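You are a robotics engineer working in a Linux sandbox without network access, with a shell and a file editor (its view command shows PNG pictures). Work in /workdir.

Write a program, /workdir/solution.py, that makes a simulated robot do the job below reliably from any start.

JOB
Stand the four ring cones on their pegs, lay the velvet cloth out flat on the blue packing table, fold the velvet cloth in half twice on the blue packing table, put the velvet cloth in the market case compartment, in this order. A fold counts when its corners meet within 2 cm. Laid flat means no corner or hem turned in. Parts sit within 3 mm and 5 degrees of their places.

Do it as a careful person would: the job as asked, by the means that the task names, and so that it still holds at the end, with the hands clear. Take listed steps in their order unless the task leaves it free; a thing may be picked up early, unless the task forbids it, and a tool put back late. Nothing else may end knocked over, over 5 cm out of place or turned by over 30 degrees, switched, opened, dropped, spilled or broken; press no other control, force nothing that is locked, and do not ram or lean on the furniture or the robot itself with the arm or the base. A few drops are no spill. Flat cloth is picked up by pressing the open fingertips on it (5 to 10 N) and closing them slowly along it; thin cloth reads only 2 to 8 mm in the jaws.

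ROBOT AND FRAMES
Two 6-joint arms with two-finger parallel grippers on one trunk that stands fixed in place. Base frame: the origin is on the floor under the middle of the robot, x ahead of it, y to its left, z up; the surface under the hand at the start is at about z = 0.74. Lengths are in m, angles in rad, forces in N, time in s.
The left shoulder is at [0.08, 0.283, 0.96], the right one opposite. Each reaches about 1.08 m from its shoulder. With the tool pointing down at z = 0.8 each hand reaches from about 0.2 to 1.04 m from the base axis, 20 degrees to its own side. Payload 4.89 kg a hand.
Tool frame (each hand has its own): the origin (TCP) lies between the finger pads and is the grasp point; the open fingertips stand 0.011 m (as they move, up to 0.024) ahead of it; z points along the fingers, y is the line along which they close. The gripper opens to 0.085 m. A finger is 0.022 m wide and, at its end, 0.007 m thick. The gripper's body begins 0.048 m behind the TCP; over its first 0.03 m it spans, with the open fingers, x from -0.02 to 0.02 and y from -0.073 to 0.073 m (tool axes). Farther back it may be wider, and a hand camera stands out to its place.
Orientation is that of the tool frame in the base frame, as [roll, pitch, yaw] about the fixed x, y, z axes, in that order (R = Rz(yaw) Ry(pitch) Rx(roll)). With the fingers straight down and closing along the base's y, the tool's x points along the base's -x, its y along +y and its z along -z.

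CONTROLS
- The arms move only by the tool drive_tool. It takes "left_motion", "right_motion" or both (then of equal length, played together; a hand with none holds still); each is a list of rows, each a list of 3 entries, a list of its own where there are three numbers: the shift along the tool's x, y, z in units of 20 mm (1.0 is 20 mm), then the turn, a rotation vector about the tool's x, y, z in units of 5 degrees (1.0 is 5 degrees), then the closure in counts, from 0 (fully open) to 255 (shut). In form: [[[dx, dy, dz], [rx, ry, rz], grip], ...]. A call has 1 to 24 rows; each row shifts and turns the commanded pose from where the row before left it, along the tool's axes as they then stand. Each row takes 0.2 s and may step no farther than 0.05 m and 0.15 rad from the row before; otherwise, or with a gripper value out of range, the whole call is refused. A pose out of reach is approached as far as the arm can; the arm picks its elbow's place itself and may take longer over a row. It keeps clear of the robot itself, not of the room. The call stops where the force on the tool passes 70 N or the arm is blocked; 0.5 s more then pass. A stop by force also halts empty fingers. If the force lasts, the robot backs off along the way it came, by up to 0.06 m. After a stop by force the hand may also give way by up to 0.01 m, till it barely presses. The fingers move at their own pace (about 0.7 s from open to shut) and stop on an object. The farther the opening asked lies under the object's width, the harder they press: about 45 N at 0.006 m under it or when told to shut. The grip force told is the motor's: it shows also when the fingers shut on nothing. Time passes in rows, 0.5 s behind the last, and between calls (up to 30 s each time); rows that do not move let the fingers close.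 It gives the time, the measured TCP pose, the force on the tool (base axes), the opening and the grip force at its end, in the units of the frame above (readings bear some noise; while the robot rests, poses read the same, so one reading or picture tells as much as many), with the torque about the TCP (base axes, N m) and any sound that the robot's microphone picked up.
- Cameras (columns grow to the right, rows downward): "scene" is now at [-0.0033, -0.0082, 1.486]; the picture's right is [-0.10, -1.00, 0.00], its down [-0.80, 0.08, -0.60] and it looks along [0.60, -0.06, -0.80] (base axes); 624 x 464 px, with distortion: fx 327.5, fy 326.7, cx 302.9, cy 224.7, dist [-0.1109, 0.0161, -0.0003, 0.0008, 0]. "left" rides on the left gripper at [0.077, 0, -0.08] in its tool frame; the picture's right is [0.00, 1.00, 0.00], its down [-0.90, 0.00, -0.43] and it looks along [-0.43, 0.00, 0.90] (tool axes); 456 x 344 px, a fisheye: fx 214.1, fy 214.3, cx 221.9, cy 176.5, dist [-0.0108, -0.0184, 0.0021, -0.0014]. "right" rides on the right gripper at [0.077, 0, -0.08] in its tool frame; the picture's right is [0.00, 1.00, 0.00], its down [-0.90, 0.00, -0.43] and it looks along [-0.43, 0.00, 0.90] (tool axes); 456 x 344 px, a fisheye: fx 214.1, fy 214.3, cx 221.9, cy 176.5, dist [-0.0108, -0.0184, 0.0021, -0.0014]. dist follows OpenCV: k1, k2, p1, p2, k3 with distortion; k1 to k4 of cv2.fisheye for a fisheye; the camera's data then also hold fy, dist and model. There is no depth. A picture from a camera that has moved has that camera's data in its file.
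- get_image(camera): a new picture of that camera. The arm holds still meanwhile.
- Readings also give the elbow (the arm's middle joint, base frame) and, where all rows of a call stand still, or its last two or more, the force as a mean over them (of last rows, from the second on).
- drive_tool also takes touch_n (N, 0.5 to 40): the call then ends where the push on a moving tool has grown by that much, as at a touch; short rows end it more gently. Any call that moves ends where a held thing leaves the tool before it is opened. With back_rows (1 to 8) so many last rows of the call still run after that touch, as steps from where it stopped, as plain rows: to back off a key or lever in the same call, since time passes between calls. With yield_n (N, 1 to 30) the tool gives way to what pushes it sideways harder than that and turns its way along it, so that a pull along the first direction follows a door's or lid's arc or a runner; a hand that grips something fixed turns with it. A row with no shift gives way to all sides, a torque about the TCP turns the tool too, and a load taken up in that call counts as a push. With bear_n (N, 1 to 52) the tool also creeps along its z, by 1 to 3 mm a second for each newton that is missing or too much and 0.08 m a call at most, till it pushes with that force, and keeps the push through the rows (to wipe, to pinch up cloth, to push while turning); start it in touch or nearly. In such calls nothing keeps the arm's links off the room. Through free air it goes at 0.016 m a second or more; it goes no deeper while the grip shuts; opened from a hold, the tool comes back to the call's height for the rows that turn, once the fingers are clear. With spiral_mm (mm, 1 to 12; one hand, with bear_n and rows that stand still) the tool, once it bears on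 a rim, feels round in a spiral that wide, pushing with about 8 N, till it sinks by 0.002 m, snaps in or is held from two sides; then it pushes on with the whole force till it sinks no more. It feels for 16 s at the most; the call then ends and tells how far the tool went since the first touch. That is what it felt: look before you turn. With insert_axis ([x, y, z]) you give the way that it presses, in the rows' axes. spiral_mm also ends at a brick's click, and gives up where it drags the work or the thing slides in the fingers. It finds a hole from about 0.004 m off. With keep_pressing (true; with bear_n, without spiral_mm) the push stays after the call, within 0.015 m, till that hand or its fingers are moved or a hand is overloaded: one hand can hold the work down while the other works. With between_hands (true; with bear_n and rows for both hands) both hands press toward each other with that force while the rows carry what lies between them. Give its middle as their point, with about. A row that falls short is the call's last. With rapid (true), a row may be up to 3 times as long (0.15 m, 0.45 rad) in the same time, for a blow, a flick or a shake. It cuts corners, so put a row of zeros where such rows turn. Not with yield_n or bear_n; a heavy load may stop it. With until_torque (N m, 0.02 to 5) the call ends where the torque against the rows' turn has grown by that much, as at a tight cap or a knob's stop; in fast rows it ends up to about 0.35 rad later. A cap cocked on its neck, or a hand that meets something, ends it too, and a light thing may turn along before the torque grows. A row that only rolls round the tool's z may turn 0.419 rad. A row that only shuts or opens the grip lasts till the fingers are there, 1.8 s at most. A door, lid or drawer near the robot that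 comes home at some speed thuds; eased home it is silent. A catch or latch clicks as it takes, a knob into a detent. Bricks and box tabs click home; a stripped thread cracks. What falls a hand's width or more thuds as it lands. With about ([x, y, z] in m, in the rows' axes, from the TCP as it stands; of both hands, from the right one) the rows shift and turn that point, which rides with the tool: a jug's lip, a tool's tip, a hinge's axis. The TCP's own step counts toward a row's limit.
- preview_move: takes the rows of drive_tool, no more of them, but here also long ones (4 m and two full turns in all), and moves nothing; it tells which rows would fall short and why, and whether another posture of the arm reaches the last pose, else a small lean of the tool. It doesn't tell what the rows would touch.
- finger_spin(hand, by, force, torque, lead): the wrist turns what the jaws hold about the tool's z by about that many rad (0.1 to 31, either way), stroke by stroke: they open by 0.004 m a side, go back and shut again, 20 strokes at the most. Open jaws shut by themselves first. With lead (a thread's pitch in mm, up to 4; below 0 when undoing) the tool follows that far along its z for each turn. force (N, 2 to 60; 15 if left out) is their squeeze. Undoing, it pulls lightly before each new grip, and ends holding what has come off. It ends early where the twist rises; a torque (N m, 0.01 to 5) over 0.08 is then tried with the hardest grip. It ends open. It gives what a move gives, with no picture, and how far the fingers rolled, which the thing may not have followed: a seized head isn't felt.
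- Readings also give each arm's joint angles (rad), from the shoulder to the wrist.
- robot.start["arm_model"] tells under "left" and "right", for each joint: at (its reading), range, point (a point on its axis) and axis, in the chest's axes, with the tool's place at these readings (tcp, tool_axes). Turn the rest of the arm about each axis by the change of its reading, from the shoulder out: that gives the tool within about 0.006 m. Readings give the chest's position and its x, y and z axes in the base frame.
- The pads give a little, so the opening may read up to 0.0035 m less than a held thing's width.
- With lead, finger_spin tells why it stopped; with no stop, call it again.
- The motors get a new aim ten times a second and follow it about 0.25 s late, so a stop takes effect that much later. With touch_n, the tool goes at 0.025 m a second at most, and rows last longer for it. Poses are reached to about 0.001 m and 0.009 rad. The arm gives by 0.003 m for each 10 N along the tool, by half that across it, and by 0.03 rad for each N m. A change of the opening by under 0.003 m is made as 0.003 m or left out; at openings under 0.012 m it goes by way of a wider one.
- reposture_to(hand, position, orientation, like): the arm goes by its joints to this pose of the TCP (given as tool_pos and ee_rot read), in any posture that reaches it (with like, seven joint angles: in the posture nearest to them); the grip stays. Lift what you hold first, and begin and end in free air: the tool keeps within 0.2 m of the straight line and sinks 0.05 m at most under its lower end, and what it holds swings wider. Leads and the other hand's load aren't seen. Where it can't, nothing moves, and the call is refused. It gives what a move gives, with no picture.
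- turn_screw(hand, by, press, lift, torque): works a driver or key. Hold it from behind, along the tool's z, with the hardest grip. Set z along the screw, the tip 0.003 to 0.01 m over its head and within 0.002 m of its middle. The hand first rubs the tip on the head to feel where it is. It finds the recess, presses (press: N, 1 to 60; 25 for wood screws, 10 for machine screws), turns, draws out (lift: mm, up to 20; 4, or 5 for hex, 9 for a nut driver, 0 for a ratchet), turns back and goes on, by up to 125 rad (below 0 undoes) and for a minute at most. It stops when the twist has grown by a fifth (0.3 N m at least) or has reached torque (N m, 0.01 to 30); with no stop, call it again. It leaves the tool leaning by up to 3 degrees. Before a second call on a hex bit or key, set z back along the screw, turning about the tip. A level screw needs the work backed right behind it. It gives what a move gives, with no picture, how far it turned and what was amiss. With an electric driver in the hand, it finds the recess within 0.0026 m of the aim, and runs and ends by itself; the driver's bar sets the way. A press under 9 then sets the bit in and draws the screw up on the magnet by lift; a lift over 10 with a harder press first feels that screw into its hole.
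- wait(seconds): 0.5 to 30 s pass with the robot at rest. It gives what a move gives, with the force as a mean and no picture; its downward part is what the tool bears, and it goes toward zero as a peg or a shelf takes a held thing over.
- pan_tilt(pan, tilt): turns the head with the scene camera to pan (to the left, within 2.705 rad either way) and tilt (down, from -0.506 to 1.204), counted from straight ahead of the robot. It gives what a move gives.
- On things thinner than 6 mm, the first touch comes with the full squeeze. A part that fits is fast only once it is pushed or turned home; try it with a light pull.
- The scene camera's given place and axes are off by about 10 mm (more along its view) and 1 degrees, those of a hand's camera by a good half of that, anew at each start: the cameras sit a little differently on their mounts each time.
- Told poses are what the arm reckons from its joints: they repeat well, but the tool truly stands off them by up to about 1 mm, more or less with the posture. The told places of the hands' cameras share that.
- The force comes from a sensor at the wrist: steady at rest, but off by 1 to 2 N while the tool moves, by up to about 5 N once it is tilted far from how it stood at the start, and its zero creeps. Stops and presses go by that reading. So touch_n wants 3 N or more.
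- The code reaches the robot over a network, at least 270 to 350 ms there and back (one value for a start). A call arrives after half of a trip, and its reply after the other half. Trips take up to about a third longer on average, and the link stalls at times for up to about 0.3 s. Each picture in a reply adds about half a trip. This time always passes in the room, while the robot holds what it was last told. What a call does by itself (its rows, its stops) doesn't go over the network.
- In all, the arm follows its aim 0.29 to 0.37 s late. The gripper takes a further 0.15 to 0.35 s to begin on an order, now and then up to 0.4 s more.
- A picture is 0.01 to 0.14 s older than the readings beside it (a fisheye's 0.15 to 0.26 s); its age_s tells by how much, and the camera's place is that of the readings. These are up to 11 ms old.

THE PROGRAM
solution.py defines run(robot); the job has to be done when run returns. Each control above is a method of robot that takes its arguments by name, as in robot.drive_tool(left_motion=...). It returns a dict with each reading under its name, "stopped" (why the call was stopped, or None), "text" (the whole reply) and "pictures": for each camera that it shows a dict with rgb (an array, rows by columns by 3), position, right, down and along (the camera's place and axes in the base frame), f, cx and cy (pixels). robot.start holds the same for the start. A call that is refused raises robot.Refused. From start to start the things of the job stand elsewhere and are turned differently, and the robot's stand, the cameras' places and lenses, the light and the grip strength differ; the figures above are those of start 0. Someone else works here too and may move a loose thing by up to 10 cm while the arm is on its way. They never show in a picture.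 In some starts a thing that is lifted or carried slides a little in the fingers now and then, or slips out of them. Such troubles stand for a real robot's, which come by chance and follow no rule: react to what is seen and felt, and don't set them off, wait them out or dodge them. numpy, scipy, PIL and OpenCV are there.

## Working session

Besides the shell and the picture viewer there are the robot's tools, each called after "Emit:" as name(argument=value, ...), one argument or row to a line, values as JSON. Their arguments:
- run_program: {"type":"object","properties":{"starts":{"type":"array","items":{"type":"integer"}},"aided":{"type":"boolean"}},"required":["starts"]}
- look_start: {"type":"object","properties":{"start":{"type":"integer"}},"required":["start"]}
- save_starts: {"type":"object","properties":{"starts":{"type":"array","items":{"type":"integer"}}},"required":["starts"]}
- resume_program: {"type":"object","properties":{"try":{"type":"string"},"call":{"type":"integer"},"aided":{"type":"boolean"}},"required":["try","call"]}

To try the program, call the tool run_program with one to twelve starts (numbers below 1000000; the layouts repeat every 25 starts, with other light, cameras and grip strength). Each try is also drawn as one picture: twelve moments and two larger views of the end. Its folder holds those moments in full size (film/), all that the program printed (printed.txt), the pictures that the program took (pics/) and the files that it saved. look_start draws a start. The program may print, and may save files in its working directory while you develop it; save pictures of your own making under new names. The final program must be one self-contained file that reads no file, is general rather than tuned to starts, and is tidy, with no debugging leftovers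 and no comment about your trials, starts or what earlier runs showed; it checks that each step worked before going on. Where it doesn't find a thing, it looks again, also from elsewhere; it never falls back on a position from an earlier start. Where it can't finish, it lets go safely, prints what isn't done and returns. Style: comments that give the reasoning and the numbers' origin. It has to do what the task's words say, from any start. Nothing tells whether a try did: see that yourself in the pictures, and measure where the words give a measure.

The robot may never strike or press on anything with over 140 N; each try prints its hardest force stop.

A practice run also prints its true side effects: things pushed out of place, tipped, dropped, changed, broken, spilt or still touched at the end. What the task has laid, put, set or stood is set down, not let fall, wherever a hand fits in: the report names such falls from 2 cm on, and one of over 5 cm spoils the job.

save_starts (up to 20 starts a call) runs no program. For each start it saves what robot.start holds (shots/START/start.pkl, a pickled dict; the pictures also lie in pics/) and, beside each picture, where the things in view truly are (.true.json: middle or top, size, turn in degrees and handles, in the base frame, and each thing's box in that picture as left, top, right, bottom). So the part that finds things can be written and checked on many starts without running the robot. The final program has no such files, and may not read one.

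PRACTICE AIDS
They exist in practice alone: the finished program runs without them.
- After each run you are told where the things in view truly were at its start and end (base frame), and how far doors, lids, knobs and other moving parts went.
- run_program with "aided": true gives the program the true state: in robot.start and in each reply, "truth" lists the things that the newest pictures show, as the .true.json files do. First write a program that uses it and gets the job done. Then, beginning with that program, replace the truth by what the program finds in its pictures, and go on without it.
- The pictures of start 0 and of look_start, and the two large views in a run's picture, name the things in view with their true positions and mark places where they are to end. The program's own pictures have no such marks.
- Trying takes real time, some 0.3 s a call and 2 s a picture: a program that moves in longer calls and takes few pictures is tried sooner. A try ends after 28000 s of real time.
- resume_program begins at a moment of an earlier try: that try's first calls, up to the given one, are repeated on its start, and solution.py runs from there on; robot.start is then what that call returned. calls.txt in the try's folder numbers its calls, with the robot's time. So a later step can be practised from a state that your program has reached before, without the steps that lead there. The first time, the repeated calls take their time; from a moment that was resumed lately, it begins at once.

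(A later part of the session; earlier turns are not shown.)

```bash
cd /workdir; wc -l src/*.py; ls dev runs | tail -100
```

```text
   264 src/a_core.py
   528 src/b_see.py
   189 src/c_job.py
   293 src/cc_cones.py
   602 src/d_cloth.py
    16 src/z_run.py
  1892 total
022_start5
023_start5
024_start5
025_start5
026_start5
027_start5
028_start5
029_start5
030_start0
030_start1
030_start11
030_start12
030_start17
030_start19
030_start2
030_start22
030_start24
030_start5
030_start6
030_start7
031_start22
032_start22
033_start22
034_start22
035_start22
036_start0
036_start1
036_start12
036_start13
036_start18
036_start19
036_start2
036_start22
036_start23
036_start3
036_start4
036_start5
037_start10
037_start11
037_start14
037_start15
037_start16
037_start17
037_start18
037_start25
037_start6
037_start7
037_start8
037_start9
038_start5
039_start5
040_start16
041_start5
042_start5
043_start5
044_start5
045_start0
045_start1
045_start10
045_start11
045_start2
045_start3
045_start4
045_start5
045_start6
045_start7
045_start8
045_start9
046_start2
047_start9
048_start4
049_start9
050_start9
051_start9
052_start9
053_start12
053_start13
053_start14
053_start15
053_start16
053_start17
053_start18
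053_start19
053_start20
053_start21
053_start22
053_start23
054_start17
055_start27
055_start28
055_start29
055_start31
055_start34
055_start35
055_start38
055_start41
055_start42
055_start44
055_start48
055_start49
```

```bash
cd /workdir; cat src/d_cloth.py | head -520
```

```text
class ClothMoves:
    """The ways of handling the cloth that its steps are made of."""
    PRESS, STEADY = 7, 4           # within the 5 to 10 N that pick up cloth; enough to drag it
    LAYER = 0.003                  # height that each layer adds
    EMPTY = 0.0012                 # jaws that read less hold nothing; two layers read 0.0024
    FIRM = 10                      # a full squeeze reads 20 N or more, a stalled one 2 to 9
    FLAT_AT = (0.162, -0.168)      # middle of the laid-out cloth, 15 and 20 mm inside the edges

    def __init__(self, bench):
        self.bench, self.arms, self.table = bench, bench.arms, bench.table
        self.seen = None
        self.folds = 0             # how many folds have been begun on the flat cloth

    def expect(self, x, y):
        """Say round which place on the table the next look should search first."""
        self.seen = Cloth(self.table.point(x + np.array([-1, 1, 1, -1, -1]) * 0.1, y + np.array([-1, -1, 1, 1, -1]) * 0.1))

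    def find(self, aside=0.0):
        """The cloth's whole outline: from above its last place, else from farther off."""
        z = TOP + self.LAYER * (3 if self.folds == 2 else 1)
        if self.seen is not None and self.bench.in_case(self.seen.middle):
            z += WALL
        for wide in ((0.55, 0.0), (0.2, 0.0), (0.55, -0.2), (0.75, 0.0), (0.2, -0.2)):
            for near in (True, False):
                if near and self.seen is None:
                    continue
                place = (*wide, 0.42)
                if near:
                    x, y = self.table.local(self.seen.points).T
                    place = ((x.min() + x.max()) / 2 + aside, y.max(), 0.33)
                view = self.bench.look_from_front(*place)
                self.seen, whole = find_cloth(view, self.table, z)
                if whole and (near or wide[0] == 0.2):
                    return self.seen
        raise Unfinished("the cloth wasn't found")

    def make_sure(self, cloth, near):
        if not cloth.agrees_with(self.bench.picture(), near):
            raise Mishap("the cloth is no longer where it was")

    def handy(self, p, yaw):
        """Of the two upright attitudes that close across `yaw`, the one easier on the left wrist."""
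        plane = azimuth("left", Pose(p, down(yaw)))
        return yaw if abs(wrap(yaw - plane)) < np.pi / 2 else yaw + np.pi

    def press(self, hands, force):
        """Let the hands creep down till each of them bears on the cloth."""
        for _ in range(5):
            self.arms.hold(hands, rows=6, bear_n=force)
            if min(self.arms.force(hand)[2] for hand in hands) > 0.7 * force:
                return
        raise Mishap("the fingertips didn't meet the cloth")

    def squeeze(self, hands, layers):
        """Shut the jaws firmly. They give their full squeeze only where they first touch at under
        6 mm, so they are brought there first. Cloth that gives way between them is reported as lost,
        so only the openings count: returns the least and the greatest."""
        arms, weak, ready = self.arms, hands, min(0.0057, 0.0023 * layers)
        for _ in range(3):
            with suppress(Slip):
                arms.play({hand: [(np.zeros(3), np.zeros(3), ready if hand in weak else SHUT)] for hand in hands})
            with suppress(Slip):
                arms.hold(hands, SHUT)
            weak = [hand for hand in hands if arms.now[hand + "_finger_force"] < self.FIRM]
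            if not weak:
                break
        openings = [arms.opening(hand) for hand in hands]
        return min(openings), max(openings)

    def reach_of_cloth(self):
        """How far the cloth reaches on either side of each hand, along the line of its jaws."""
        steps, reaches = np.arange(0.07, 0.18, 0.001), []
        for hand in HANDS:
            view, pose = self.bench.picture(hand), self.arms.pose(hand)
            lines = at_height(pose.p, TOP) + np.array([steps, -steps])[..., None] * pose.R[:, 1]
            reaches += list(steps[0] + 0.001 * view.at(view.is_velvet(), lines).sum(1))
        return np.array(reaches)

    def pinch(self, cloth, poses, rows, one_ridge=False):
        """Press the hands on the cloth and close them. Quick fingers would pull it askew."""
        arms, hands = self.arms, list(poses)
        self.bench.travel(**{hand: raised(pose, 0.06) for hand, pose in poses.items()})
        self.make_sure(cloth, poses["left"].p)
        arms.move({hand: [raised(pose, 0.004)] for hand, pose in poses.items()}, step=0.02, touch_n=self.PRESS)
        self.press(hands, self.PRESS)
        before = self.reach_of_cloth() if one_ridge else None
        arms.hold(hands, 0.011, rows=rows, bear_n=self.PRESS)
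        least, most = self.squeeze(hands, 2)
        # One ridge puts two layers in the jaws and draws each side in by 17 mm; a pleat adds 10 or more.
        if least < self.EMPTY or one_ridge and (most > 0.006 or np.max(before - self.reach_of_cloth()) > 0.024):
            arms.hold(hands, poses["left"].width, rows=rows, bear_n=self.STEADY)    # this spreads it again
            raise Mishap("a hand has no cloth, or too much of it")

    def pair(self):
        """The middle between the hands, and the way from the right hand to the left."""
        left, right = (self.arms.pose(hand).p for hand in HANDS)
        return (left + right) / 2, at_height(left - right, 0)

    def carry(self, across, way, **options):
        """Lead the hands' middle through the points of `way`, as one body whose line from the right
        hand to the left lies along `across`."""
        middle, span = self.pair()
        spin = wrap(heading_of(across) - heading_of(span))
        shares = np.linspace(0, 1, 2 + int(abs(spin) / 0.1))[1:]
        stages = [(middle + share * (way[0] - middle), turn(UP * spin * share)) for share in shares]
        stages += [(p, turn(UP * spin)) for p in way[1:]]
        poses = {hand: self.arms.pose(hand) for hand in HANDS}
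        self.arms.move({hand: [Pose(p + Q @ (pose.p - middle), Q @ pose.R) for p, Q in stages]
                        for hand, pose in poses.items()}, **options)

    def drag(self, cloth, grip, axis, spin, way):
        """Press the open left hand on the cloth at `grip`, with its fingertips in line with `axis`.
        Slide the cloth through the points of `way`, turning it by `spin` on the first leg. Velvet
        slides more easily on the table than on itself, so folds stay as they are. Returns the turn."""
        arms, width = self.arms, 0.066
        yaw = self.handy(grip, heading_of(axis) - np.pi / 2 + spin / 2) - spin / 2
        start = Pose(at_height(grip, TOP + 2 * self.LAYER + tip_length(width)), down(yaw), width)
        self.bench.travel(left=raised(start, 0.06))
        self.make_sure(cloth, grip + 0.07 * np.cross(UP, axis))
        arms.move({"left": [start]}, step=0.015, touch_n=self.STEADY)
        self.press(["left"], self.STEADY)
        z = arms.pose("left").p[2]
        with suppress(Slip):
            arms.move({"left": [Pose(at_height(p, z), down(yaw + spin)) for p in way]}, step=0.012, bear_n=self.STEADY)
        here = arms.pose("left")
        arms.lift(["left"], 0.05, step=0.02)
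        turned = turn(UP * (heading_of(-here.R[:, 0]) - yaw))
        self.seen = Cloth((cloth.points - grip) @ turned.T + at_height(here.p, grip[2]))
        return turned

    def trail(self, hands):
        """Lift what the hands hold till it hangs free, and lay it down lengthwise near the robot.
        Hanging by one corner the cloth is 0.41 long, so from z = 1.23 it clears the cones."""
        arms, table = self.arms, self.table
        poses = {hand: arms.pose(hand) for hand in hands}
        middle = np.mean([pose.p for pose in poses.values()], axis=0)
        slant = 0.055 * (len(hands) == 1)
        way = [table.point(0.14 + side * slant, y, z)
               for side, y, z in ((-1, -0.31, 1.23), (-1, -0.31, 1.12), (-0.6, -0.27, 0.97), (1, -0.05, 0.775))]
        way.insert(0, at_height(middle + 0.25 * (way[0] - middle), 1.15))
        arms.move({hand: [leaning(hand, p + at_height(pose.p - middle, 0), attitude(hand, pose)[2]) for p in way]
                   for hand, pose in poses.items()}, step=0.03)
        self.expect(0.14, -0.12)

    def set_down(self):
        """Lay down what a hand still holds instead of letting it fall, and get the hands clear."""
        arms = self.arms
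        for _ in range(4):         # a loss from the fingers stops the next call as well
            holding = [hand for hand in HANDS if arms.width[hand] == SHUT and self.EMPTY < arms.opening(hand) < 0.02]
            try:
                if holding:
                    for hand in set(HANDS) - set(holding):
                        self.bench.park(hand)
                    self.trail(holding)
                break
            except Mishap:
                continue
        self.bench.free_hands()


class Spreading(ClothMoves):
    """Step two: the cloth laid out flat.

    That is done in the table's near corner, the only part that both hands reach well. The case and
    the cones' board are slid aside for it."""
    # The case begins this far along the table while the heap, just beyond it, is picked up; and
    # this far, clear of the folded cloth at the front edge, from then on.
    CASE_FIRST, CASE_LATER = 0.29, 0.645
    # At a corner both fingertips just land on the cloth, so that they take no other layer with it.
    CORNER_INSIDE, CORNER_WIDTH = 0.022, 0.046
    TURNED_IN = 0.014              # a corner that is turned in stays 21 mm or more behind

    def __init__(self, bench):
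        super().__init__(bench)
        self.board_home = None
        self.strokes = 0

    def flatten(self, cloth):
        """Make one move toward a flat cloth, unless it is flat. Returns whether it was."""
        table = self.table
        points, outward, short = cloth.shortfalls()
        if self.strokes and short.max() < self.TURNED_IN:      # a corner that stands up shows from its own side
            points, outward, short = self.find(aside=0.22).shortfalls()
        worst = np.argmax(short)
        x, y = table.local(cloth.points).T
        if y.max() > RIM / 2 and np.ptp(x[y < y.min() + 0.07]) > 0.25:
            self.draw_on()
        elif y.max() > RIM / 2 or x.min() < -RIM / 2:
            self.shift(cloth, -table.y if y.max() > RIM / 2 else table.x, 0.08)
        elif cloth.area < 0.85 * CLOTH_SIDE ** 2 or (self.strokes >= 5 and short[worst] > self.TURNED_IN):
            self.open_up(cloth)
        elif self.strokes == 0:
            # Pinching has creased the front corners, and a curl of 45 degrees hardly shows from above.
            for side in (1, -1):
                front = np.argmax(points @ (side * table.x + table.y))
                self.smooth(points[front], outward[front], short[front])
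            self.strokes = 1
        elif short[worst] > self.TURNED_IN:
            self.strokes += 1
            if self.strokes == 3 and table.local(points[worst])[0] < 0.07:
                # What no stroke reaches is tucked under. It is slid out over the table's end, whose
                # edge hooks it open on the way back.
                self.shift(cloth, -table.x, table.local(points[worst])[0] + RIM + 0.05)
            else:
                self.smooth(points[worst], outward[worst], short[worst])
        else:
            return True
        return False

    def shift(self, cloth, way, by):
        """Slide the unfolded cloth by its leading part, since pushing would ruck it."""
        spots = [p for p in cloth.points - 0.05 * cloth.outward if cloth.depth(p) > 0.03] or [cloth.middle]
        grip = max(spots, key=lambda p: min(p @ way, cloth.middle @ way + 0.06) - abs(np.cross(p - cloth.middle, way)[2]))
        self.drag(cloth, grip, np.cross(UP, way), 0.0, [grip + by * way])

    def smooth(self, point, outward, short):
        """Stroke outward so as to turn back what is turned in. The finger gets under the flap, which
        reaches twice as far in as its crease, and rises with it: a push at the flap's root would only
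        slide the whole cloth. Pressing alone leaves the crease in the velvet, so the fingers then
        raise a low ridge, which bends it the other way, and undo it."""
        width, crease = 0.035, max(short, 0.021)
        R = down(self.handy(point, heading_of(outward) + np.pi / 2))
        way = [fingertips_at(point - (inside + width / 2) * outward + z * UP, R, width)
               for inside, z in ((2 * crease + 0.02, self.LAYER), (crease + 0.02, self.LAYER), (crease + 0.01, 0.011),
                                 (0.009, 0.011))]
        self.bench.travel(left=raised(way[0], 0.03))
        self.arms.move({"left": way}, step=0.008)
        self.press(["left"], 5)
        for opening in (0.021, width):
            self.arms.hold(["left"], opening, rows=4, bear_n=5)
        self.arms.lift(["left"], 0.04, step=0.02)

    def rated_corners(self, cloth):
        """The outline's corners, each with the doubt that it is a free corner of the cloth. A bump of
        the heap looks like one too, but moves against the table when seen from elsewhere."""
        other = self.find(aside=0.2 if self.table.local(cloth.middle)[0] < 0.45 else -0.2)
        rated = []
        for corner in cloth.corners():
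            near = cloth.points[np.linalg.norm(cloth.points - corner.point, axis=1) < 0.02]
            moved = np.mean([abs(other.depth(point)) for point in near])
            # Velvet shows every slope as a change of sheen, so a flat corner is even in colour.
            side = np.cross(UP, corner.inward)
            patch = np.array([corner.point + inside * corner.inward + share * (inside - 0.006) * side
                              for inside in np.arange(0.009, 0.026, 0.002) for share in np.linspace(-0.7, 0.7, 7)])
            uneven = min(seen.view.at(seen.view.bright, patch).std() for seen in (cloth, other))
            rated.append((abs(corner.angle - np.pi / 2) + min(1.0, moved / 0.009) ** 2 + uneven, corner))
        return sorted(rated, key=lambda item: item[0])

    def corner_pinch(self, hand, corner, obstacles):
        """The best pose for pinching a corner, or None. The hand leans only about the line of its
        jaws, so that both fingertips press; closing along the corner's diagonal is the cleanest."""
        spot = at_height(corner.point + self.CORNER_INSIDE * corner.inward, TOP)
        options = []
        for yaw in np.radians(np.arange(0, 360, 6)):
            for lean in np.arange(0, 0.7, 0.02):
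                pose = fingertips_at(spot, down(yaw, lean), self.CORNER_WIDTH)
                if reaches(hand, pose) and reaches(hand, raised(pose, 0.06)):
                    room = min(clearance(raised(pose, up), obstacles) for up in (0.002, 0.05))
                    if room > -0.003 and self.bench.off_the_wall(hand, pose):
                        turned = abs(wrap(yaw - azimuth(hand, pose)))
                        options.append((40 * min(room, 0.015) + 0.3 * abs(pose.R[:, 1] @ corner.inward)
                                        - lean - 0.1 * turned, pose))
                    break
        return max(options, key=lambda option: option[0])[1] if options else None

    def open_up(self, cloth):
        """Drape the cloth by two corners that share a hem. If none show, trail it by one corner:
        it then lies like a kite, with the opposite corner as its tail and the other two hidden.
        Draped by its tip and by a hem 80 mm from the tail, a kite frees two neighbouring corners."""
        bench = self.bench
        self.strokes = 0
        if self.table.local(cloth.middle)[0] > bench.near_wall():
            moved = bench.slide_case(self.CASE_FIRST)
        else:
            moved = self.make_room()
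        if moved:
            cloth = self.find()
        rated, (width, length) = self.rated_corners(cloth), cloth.size()
        if length > 0.34 and width < 0.24:
            tip, hems = cloth.kite(0.08)
            pairs, longest = [(tip, hem) for hem in hems], 0.32
        else:
            options = [(doubt + other_doubt - 2 * span, (one, other))
                       for (doubt, one), (other_doubt, other) in itertools.combinations(rated, 2)
                       for span in [np.linalg.norm(one.point - other.point)] if 0.15 < span < CLOTH_SIDE + 0.015]
            pairs = [pair for doubt, pair in sorted(options, key=lambda option: option[0]) if doubt < 1.0]
            longest = CLOTH_SIDE - 0.04
        obstacles = bench.obstacles(bench.seated_cones())
        for pair in pairs:
            corners = sorted(pair, key=lambda corner: -corner.point @ level(1.2))   # the arms don't cross
            left = self.corner_pinch("left", corners[0], obstacles)
            right = left and self.corner_pinch("right", corners[1], np.vstack([obstacles, hand_balls(left)]))
            if right:
                self.pinch(cloth, {"left": left, "right": right}, 4)
                return self.drape(cloth, corners, longest)
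        return self.fetch(cloth, [corner for _, corner in rated])

    def fetch(self, cloth, corners):
        """Trail the cloth to the near corner of the table by the first of `corners` within reach."""
        obstacles = self.bench.obstacles(self.bench.seated_cones())
        for corner in corners:
            pose = self.corner_pinch("left", corner, obstacles)
            if pose:
                self.pinch(cloth, {"left": pose}, 4)
                return self.set_down()
        raise Mishap("no corner of the cloth is within reach")

    def drape(self, cloth, corners, longest):
        """Lift the cloth by the two pinches, stretch it, and lay it down toward the front. If they
        hold a whole hem, they let go beyond the table's edge, where the corners fall open."""
        bench, arms, table = self.bench, self.arms, self.table
        middle, span = self.pair()
        yaws = {hand: attitude(hand, arms.pose(hand))[2] for hand in HANDS}
        # Once the cloth hangs, each corner is turned as it would lie in the flat cloth: with its
        # diagonal 45 degrees off the hem, to the side where the rest of the cloth lay.
        by_corners = longest < CLOTH_SIDE
        body = np.sign(np.cross(span, cloth.middle - middle)[2]) * np.pi / 4
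        twists = {"left": wrap(heading_of(-span) - body - heading_of(corners[0].inward)),
                  "right": wrap(heading_of(span) + body - heading_of(corners[1].inward))}

        def held(p, across, spread, twisted=by_corners):
            swing = wrap(heading_of(across) - heading_of(span))
            return [leaning(hand, p + side * spread / 2 * unit(across), yaws[hand] + swing + twisted * twists[hand])
                    for hand, side in zip(HANDS, (1, -1))]

        def lead(pairs, **options):
            return arms.move(dict(zip(HANDS, zip(*pairs))), **options)

        start = min(np.linalg.norm(span), longest - 0.055)       # each pinch takes up some of the hem
        x = min(self.FLAT_AT[0] + 0.09 * (not by_corners), bench.near_wall() - 0.165)
        over = table.point(x, -0.28, 1.13)           # the hanging cloth clears the cones
        toward = at_height(over - middle, 0)
        rise = [at_height(middle + min(1.0, drawn / np.linalg.norm(toward)) * toward, z)
                for drawn, z in ((0.012, 0.83), (0.07, 0.98), (0.17, 1.12))]
        lead([held(p, span, start, by_corners and p is rise[-1]) for p in rise], step=0.03)
        lead([held(over, table.x, start)], step=0.03)
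        lead([held(over, table.x, longest)], step=0.002, touch_n=6)
        spread = np.linalg.norm(self.pair()[1])
        way = [(-0.3, 1.03), (-0.22, 0.985)]
        if by_corners and spread > 0.205:
            way += [(-0.1, 0.89), (0.0, 0.8), (0.045, 0.772)]
        else:
            way += [(-0.12, 0.87), (-0.04, 0.775)]
        lead([held(table.point(x, y, z), table.x, spread) for y, z in way], step=0.03)
        for hand in HANDS:
            arms.hold([hand], 0.05)
            arms.lift([hand], 0.1, step=0.03)
            # Two thirds of an open cloth lie on the table now. A doubled one would slide off the edge.
            if hand == "left" and way[-1][0] > 0:
                lying = find_cloth(bench.look_from_front(x + 0.14, 0.0, 0.33), table, TOP)[0]
                if lying is None or lying.area < 0.45 * CLOTH_SIDE ** 2:
                    raise Mishap("the cloth didn't hang open")
        bench.park("right")
        self.expect(x, -0.1)

    def make_room(self):
        """Slide the case and the board clear of the cloth's places. Returns whether either moved."""
        bench = self.bench
        moved = bench.slide_case(self.CASE_LATER)
        board = bench.find_board()
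        if board is None:
            return moved
        ends = np.meshgrid(np.linspace(-1, 1, 26) * BOARD_LENGTH / 2, np.array([-1, 1]) * BOARD_WIDTH / 2)
        x, y = self.table.local(board.point(*ends)).reshape(-1, 2).T
        # Clear of the folded strip that is slid along the front edge, and of the laid-out cloth.
        back = max(0.0, y.max() + CLOTH_SIDE - 0.012)
        beside = y - back > self.FLAT_AT[1] - CLOTH_SIDE / 2 - 0.01
        along = max(0.0, self.FLAT_AT[0] + CLOTH_SIDE / 2 + 0.025 - x[beside].min(initial=1.0))
        if back < 0.006 and along < 0.012:
            return moved
        self.board_home = self.board_home or board
        bench.slide_board(board, along * self.table.x - back * self.table.y)
        return True

    def draw_on(self):
        """Two shut hands press on the rear corners and draw the hanging part onto the table."""
        bench, arms, table = self.bench, self.arms, self.table
        self.make_room()
        cloth = self.find()
        left, right = (cloth.points[np.argmax(cloth.points @ (side * table.x - table.y))] for side in (1, -1))
        across = unit(left - right)
        inward = 0.02 * np.cross(UP, across)
        heading = heading_of(across)
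        poses = {"left": fingertips_at(left - 0.03 * across + inward, down(heading - np.pi / 2), SHUT),
                 "right": fingertips_at(right + 0.03 * across + inward, down(heading), SHUT)}
        bench.travel(**{hand: raised(pose, 0.04) for hand, pose in poses.items()})
        self.make_sure(cloth, left)
        arms.move({hand: [raised(pose, 0.002)] for hand, pose in poses.items()}, step=0.015)
        self.press(HANDS, self.STEADY)
        goal = table.point(self.FLAT_AT[0], self.FLAT_AT[1] - CLOTH_SIDE / 2 + 0.02, self.pair()[0][2])
        self.carry(table.x, [goal], step=0.012, bear_n=self.STEADY)
        arms.lift(HANDS, 0.05, step=0.02)
        bench.park("right")


class ClothWork(Spreading):
    """Steps two to four. Each round looks at the cloth and does what its outline calls for.

    The table's front edge serves twice: cloth that is drawn on over it comes to lie straight, and
    cloth that juts out over it can be taken by its faces, with all its layers and without a crease."""
    # Nearer than this along the front edge, a level left hand would bring its wrist into the trunk.
    EDGE_X = 0.5
    BITE_Y = RIM + 0.0025          # the fingertips stay just clear of the table's edge
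    # By the number of folds: the outline's length, and the greatest width and length that it can
    # have while the corners meet. Corners 2 cm apart add 1 cm across a crease and 2 cm along it.
    FOLDED = {1: (0.301, 0.166, 0.319), 2: (0.153, 0.168, 0.168)}

    def __init__(self, bench):
        super().__init__(bench)
        self.case_home = bench.near_wall()
        self.open_side = None      # the way in which the hems of the first fold face
        self.misses = 0            # grips in a row at the edge that have left out a layer

    def run(self):
        for _ in range(40):
            try:
                if self.advance(self.find()):
                    return
            except Mishap as mishap:
                print("cloth, trying again:", mishap)
                self.set_down()
        raise Unfinished("the cloth didn't come to lie as it should")

    def advance(self, cloth):
        """Check what has been done so far and take the next step. Returns whether none was left."""
        while self.folds and not self.is_folded(cloth):
            self.folds -= 1
        bench, case = self.bench, self.bench.case
        # How far each point of the outline lies beyond the compartment's walls, taken at their outer faces.
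        x, y = case.local(cloth.points).T
        beyond = np.max([-CASE_LENGTH / 2 - x, x - DIVIDER_X - WALL / 2, np.abs(y) - CASE_WIDTH / 2], axis=0)
        if self.folds == 2 and beyond.max() < 0:
            return not self.tidy()
        if self.folds == 2 and beyond.max() < 0.035:
            self.drag(cloth, cloth.middle, case.x, 0.0, [case.point(COMPARTMENT_X, 0.0)])
        elif sum(bench.in_case(point) for point in cloth.points) > 100:
            self.fetch(cloth, sorted(cloth.corners(), key=lambda corner: bench.in_case(corner.point)))
        elif self.folds == 2:
            self.stow(cloth)
        elif self.folds == 1:
            self.second_fold(cloth)
        elif self.flatten(cloth):
            self.first_fold(cloth)
        return False

    def is_folded(self, cloth):
        (width, length), (_, widest, longest) = cloth.size(), self.FOLDED[self.folds]
        # Up to 35 mm of its length may hang over the table's edge, out of sight.
        return width < widest and length < longest and cloth.area > CLOTH_SIDE / 2 * (CLOTH_SIDE / self.folds - 0.04)

    def first_fold(self, cloth):
        """Lift the cloth along its middle line, so that the halves hang together; then hang it
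        beyond the table's front edge and draw it back on."""
        arms, table = self.arms, self.table
        a, b, c, d = cloth.hems(table.y)
        left, right = (a + d) / 2, (b + c) / 2
        across = unit(left - right)
        # A narrow pinch, 30 mm inside the hems, raises a single ridge.
        self.pinch(cloth, {"left": fingertips_at(left - 0.03 * across, down(heading_of(-across)), 0.044),
                           "right": fingertips_at(right + 0.03 * across, down(heading_of(across)), 0.044)}, 6, True)
        self.folds, self.open_side = 1, table.y
        middle, span = self.pair()
        self.carry(span, [middle + 0.03 * UP, middle + 0.155 * UP], step=0.02)
        x = table.local(middle)[0]
        self.carry(table.x, [table.point(x, y, z) for y, z in ((0.04, 0.915), (0.04, 0.785), (0.0, 0.775), (-0.18, 0.772))],
                   step=0.02)
        # The finger that follows brushes the pinched ridge down.
        arms.hold(HANDS, 0.04)
        self.carry(table.x, [table.point(x, -0.21, z) for z in (0.782, 0.85)], step=0.02)
        self.bench.park("right")

    def edgewise(self, frame, x, y, z, pitch, width=None):
        """The hand with its fingertips at a place in `frame`, pointing to the rear and `pitch`
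        degrees down, and its jaws one above the other."""
        rear = frame.heading - np.pi / 2
        R = down(frame.heading, np.radians(90 - pitch), rear)
        return Pose(frame.point(x, y, TOP + z) - TIP_SHUT * R[:, 2], R, width)

    def bring_to_edge(self, cloth, end, side, jut, inside):
        """Slide the folded cloth till its edge that faces `end` juts out over the table's front edge,
        with EDGE_X lying `inside` its edge that faces `side`. Returns a frame at the place for the
        fingertips, square to the cloth, and where in that frame the cloth's middle lies."""
        table, half = self.table, self.FOLDED[self.folds][0] / 2
        goal = table.point(self.EDGE_X + (CLOTH_SIDE / 4 - inside) * np.sign(np.cross(end, side)[2]),
                           RIM + jut + 0.006 * min(self.misses, 2) - half)
        for slack in (1, 1, 1.5, 2, 2):
            # What juts out droops, so the cloth is located by its other end.
            a, b, c, d = cloth.hems(end)
            axis = unit(a + b - c - d)
            middle = (c + d) / 2 + half * axis
            spin = wrap(heading_of(table.y) - heading_of(axis))
            if np.all(np.abs([spin, *(table.local(goal) - table.local(middle))]) < slack * np.array([0.07, 0.008, 0.004])):
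                bite = Frame(*table.point(self.EDGE_X, self.BITE_Y)[:2], table.heading - spin)
                return bite, bite.local(middle)
            # It is turned first, where its corners clear the case and stay on the table.
            room = table.point(min(table.local(middle)[0], self.EDGE_X - 0.03), min(table.local(goal)[1], -0.115))
            turned = self.drag(cloth, middle, axis, spin, [room, goal] if abs(spin) > 0.2 else [goal])
            self.open_side, end = turned @ self.open_side, turned @ axis
            cloth = self.find()
        raise Mishap("the cloth didn't slide to the table's edge")

    def take_at_edge(self, bite, layers):
        """Close the level left hand on what juts out over the front edge. The jaws go round the
        drooping cloth, and come up to its own level as they close."""
        arms = self.arms
        width, z = 0.034 + layers * self.LAYER, layers * 0.0012 - 0.005
        self.bench.travel(left=self.edgewise(bite, 0, 0.02, 0.1, 70, width))
        self.make_sure(self.seen, bite.point(0, -0.09))
        arms.move({"left": [self.edgewise(bite, 0, 0.04, z, 5)]}, step=0.03)
        arms.move({"left": [self.edgewise(bite, 0, 0, z, 5)]}, step=0.01, touch_n=5)
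        with suppress(Slip):
            arms.move({"left": [raised(arms.pose("left"), 0.004)._replace(width=0.014)]}, rows=4)
        # Two layers read 2.3 mm or more and four 3.5; with one layer fewer it is 1.5 and 3.2.
        if self.squeeze(["left"], layers)[0] < ({2: 0.0019, 4: 0.0033}[layers] if self.misses < 2 else self.EMPTY):
            self.misses += 1
            arms.hold(["left"], width, rows=3)
            arms.move({"left": [self.edgewise(bite, 0, 0.04, z, 5), self.edgewise(bite, 0, 0.02, 0.1, 70)]}, step=0.02)
            raise Mishap("the jaws missed a layer at the edge")
```

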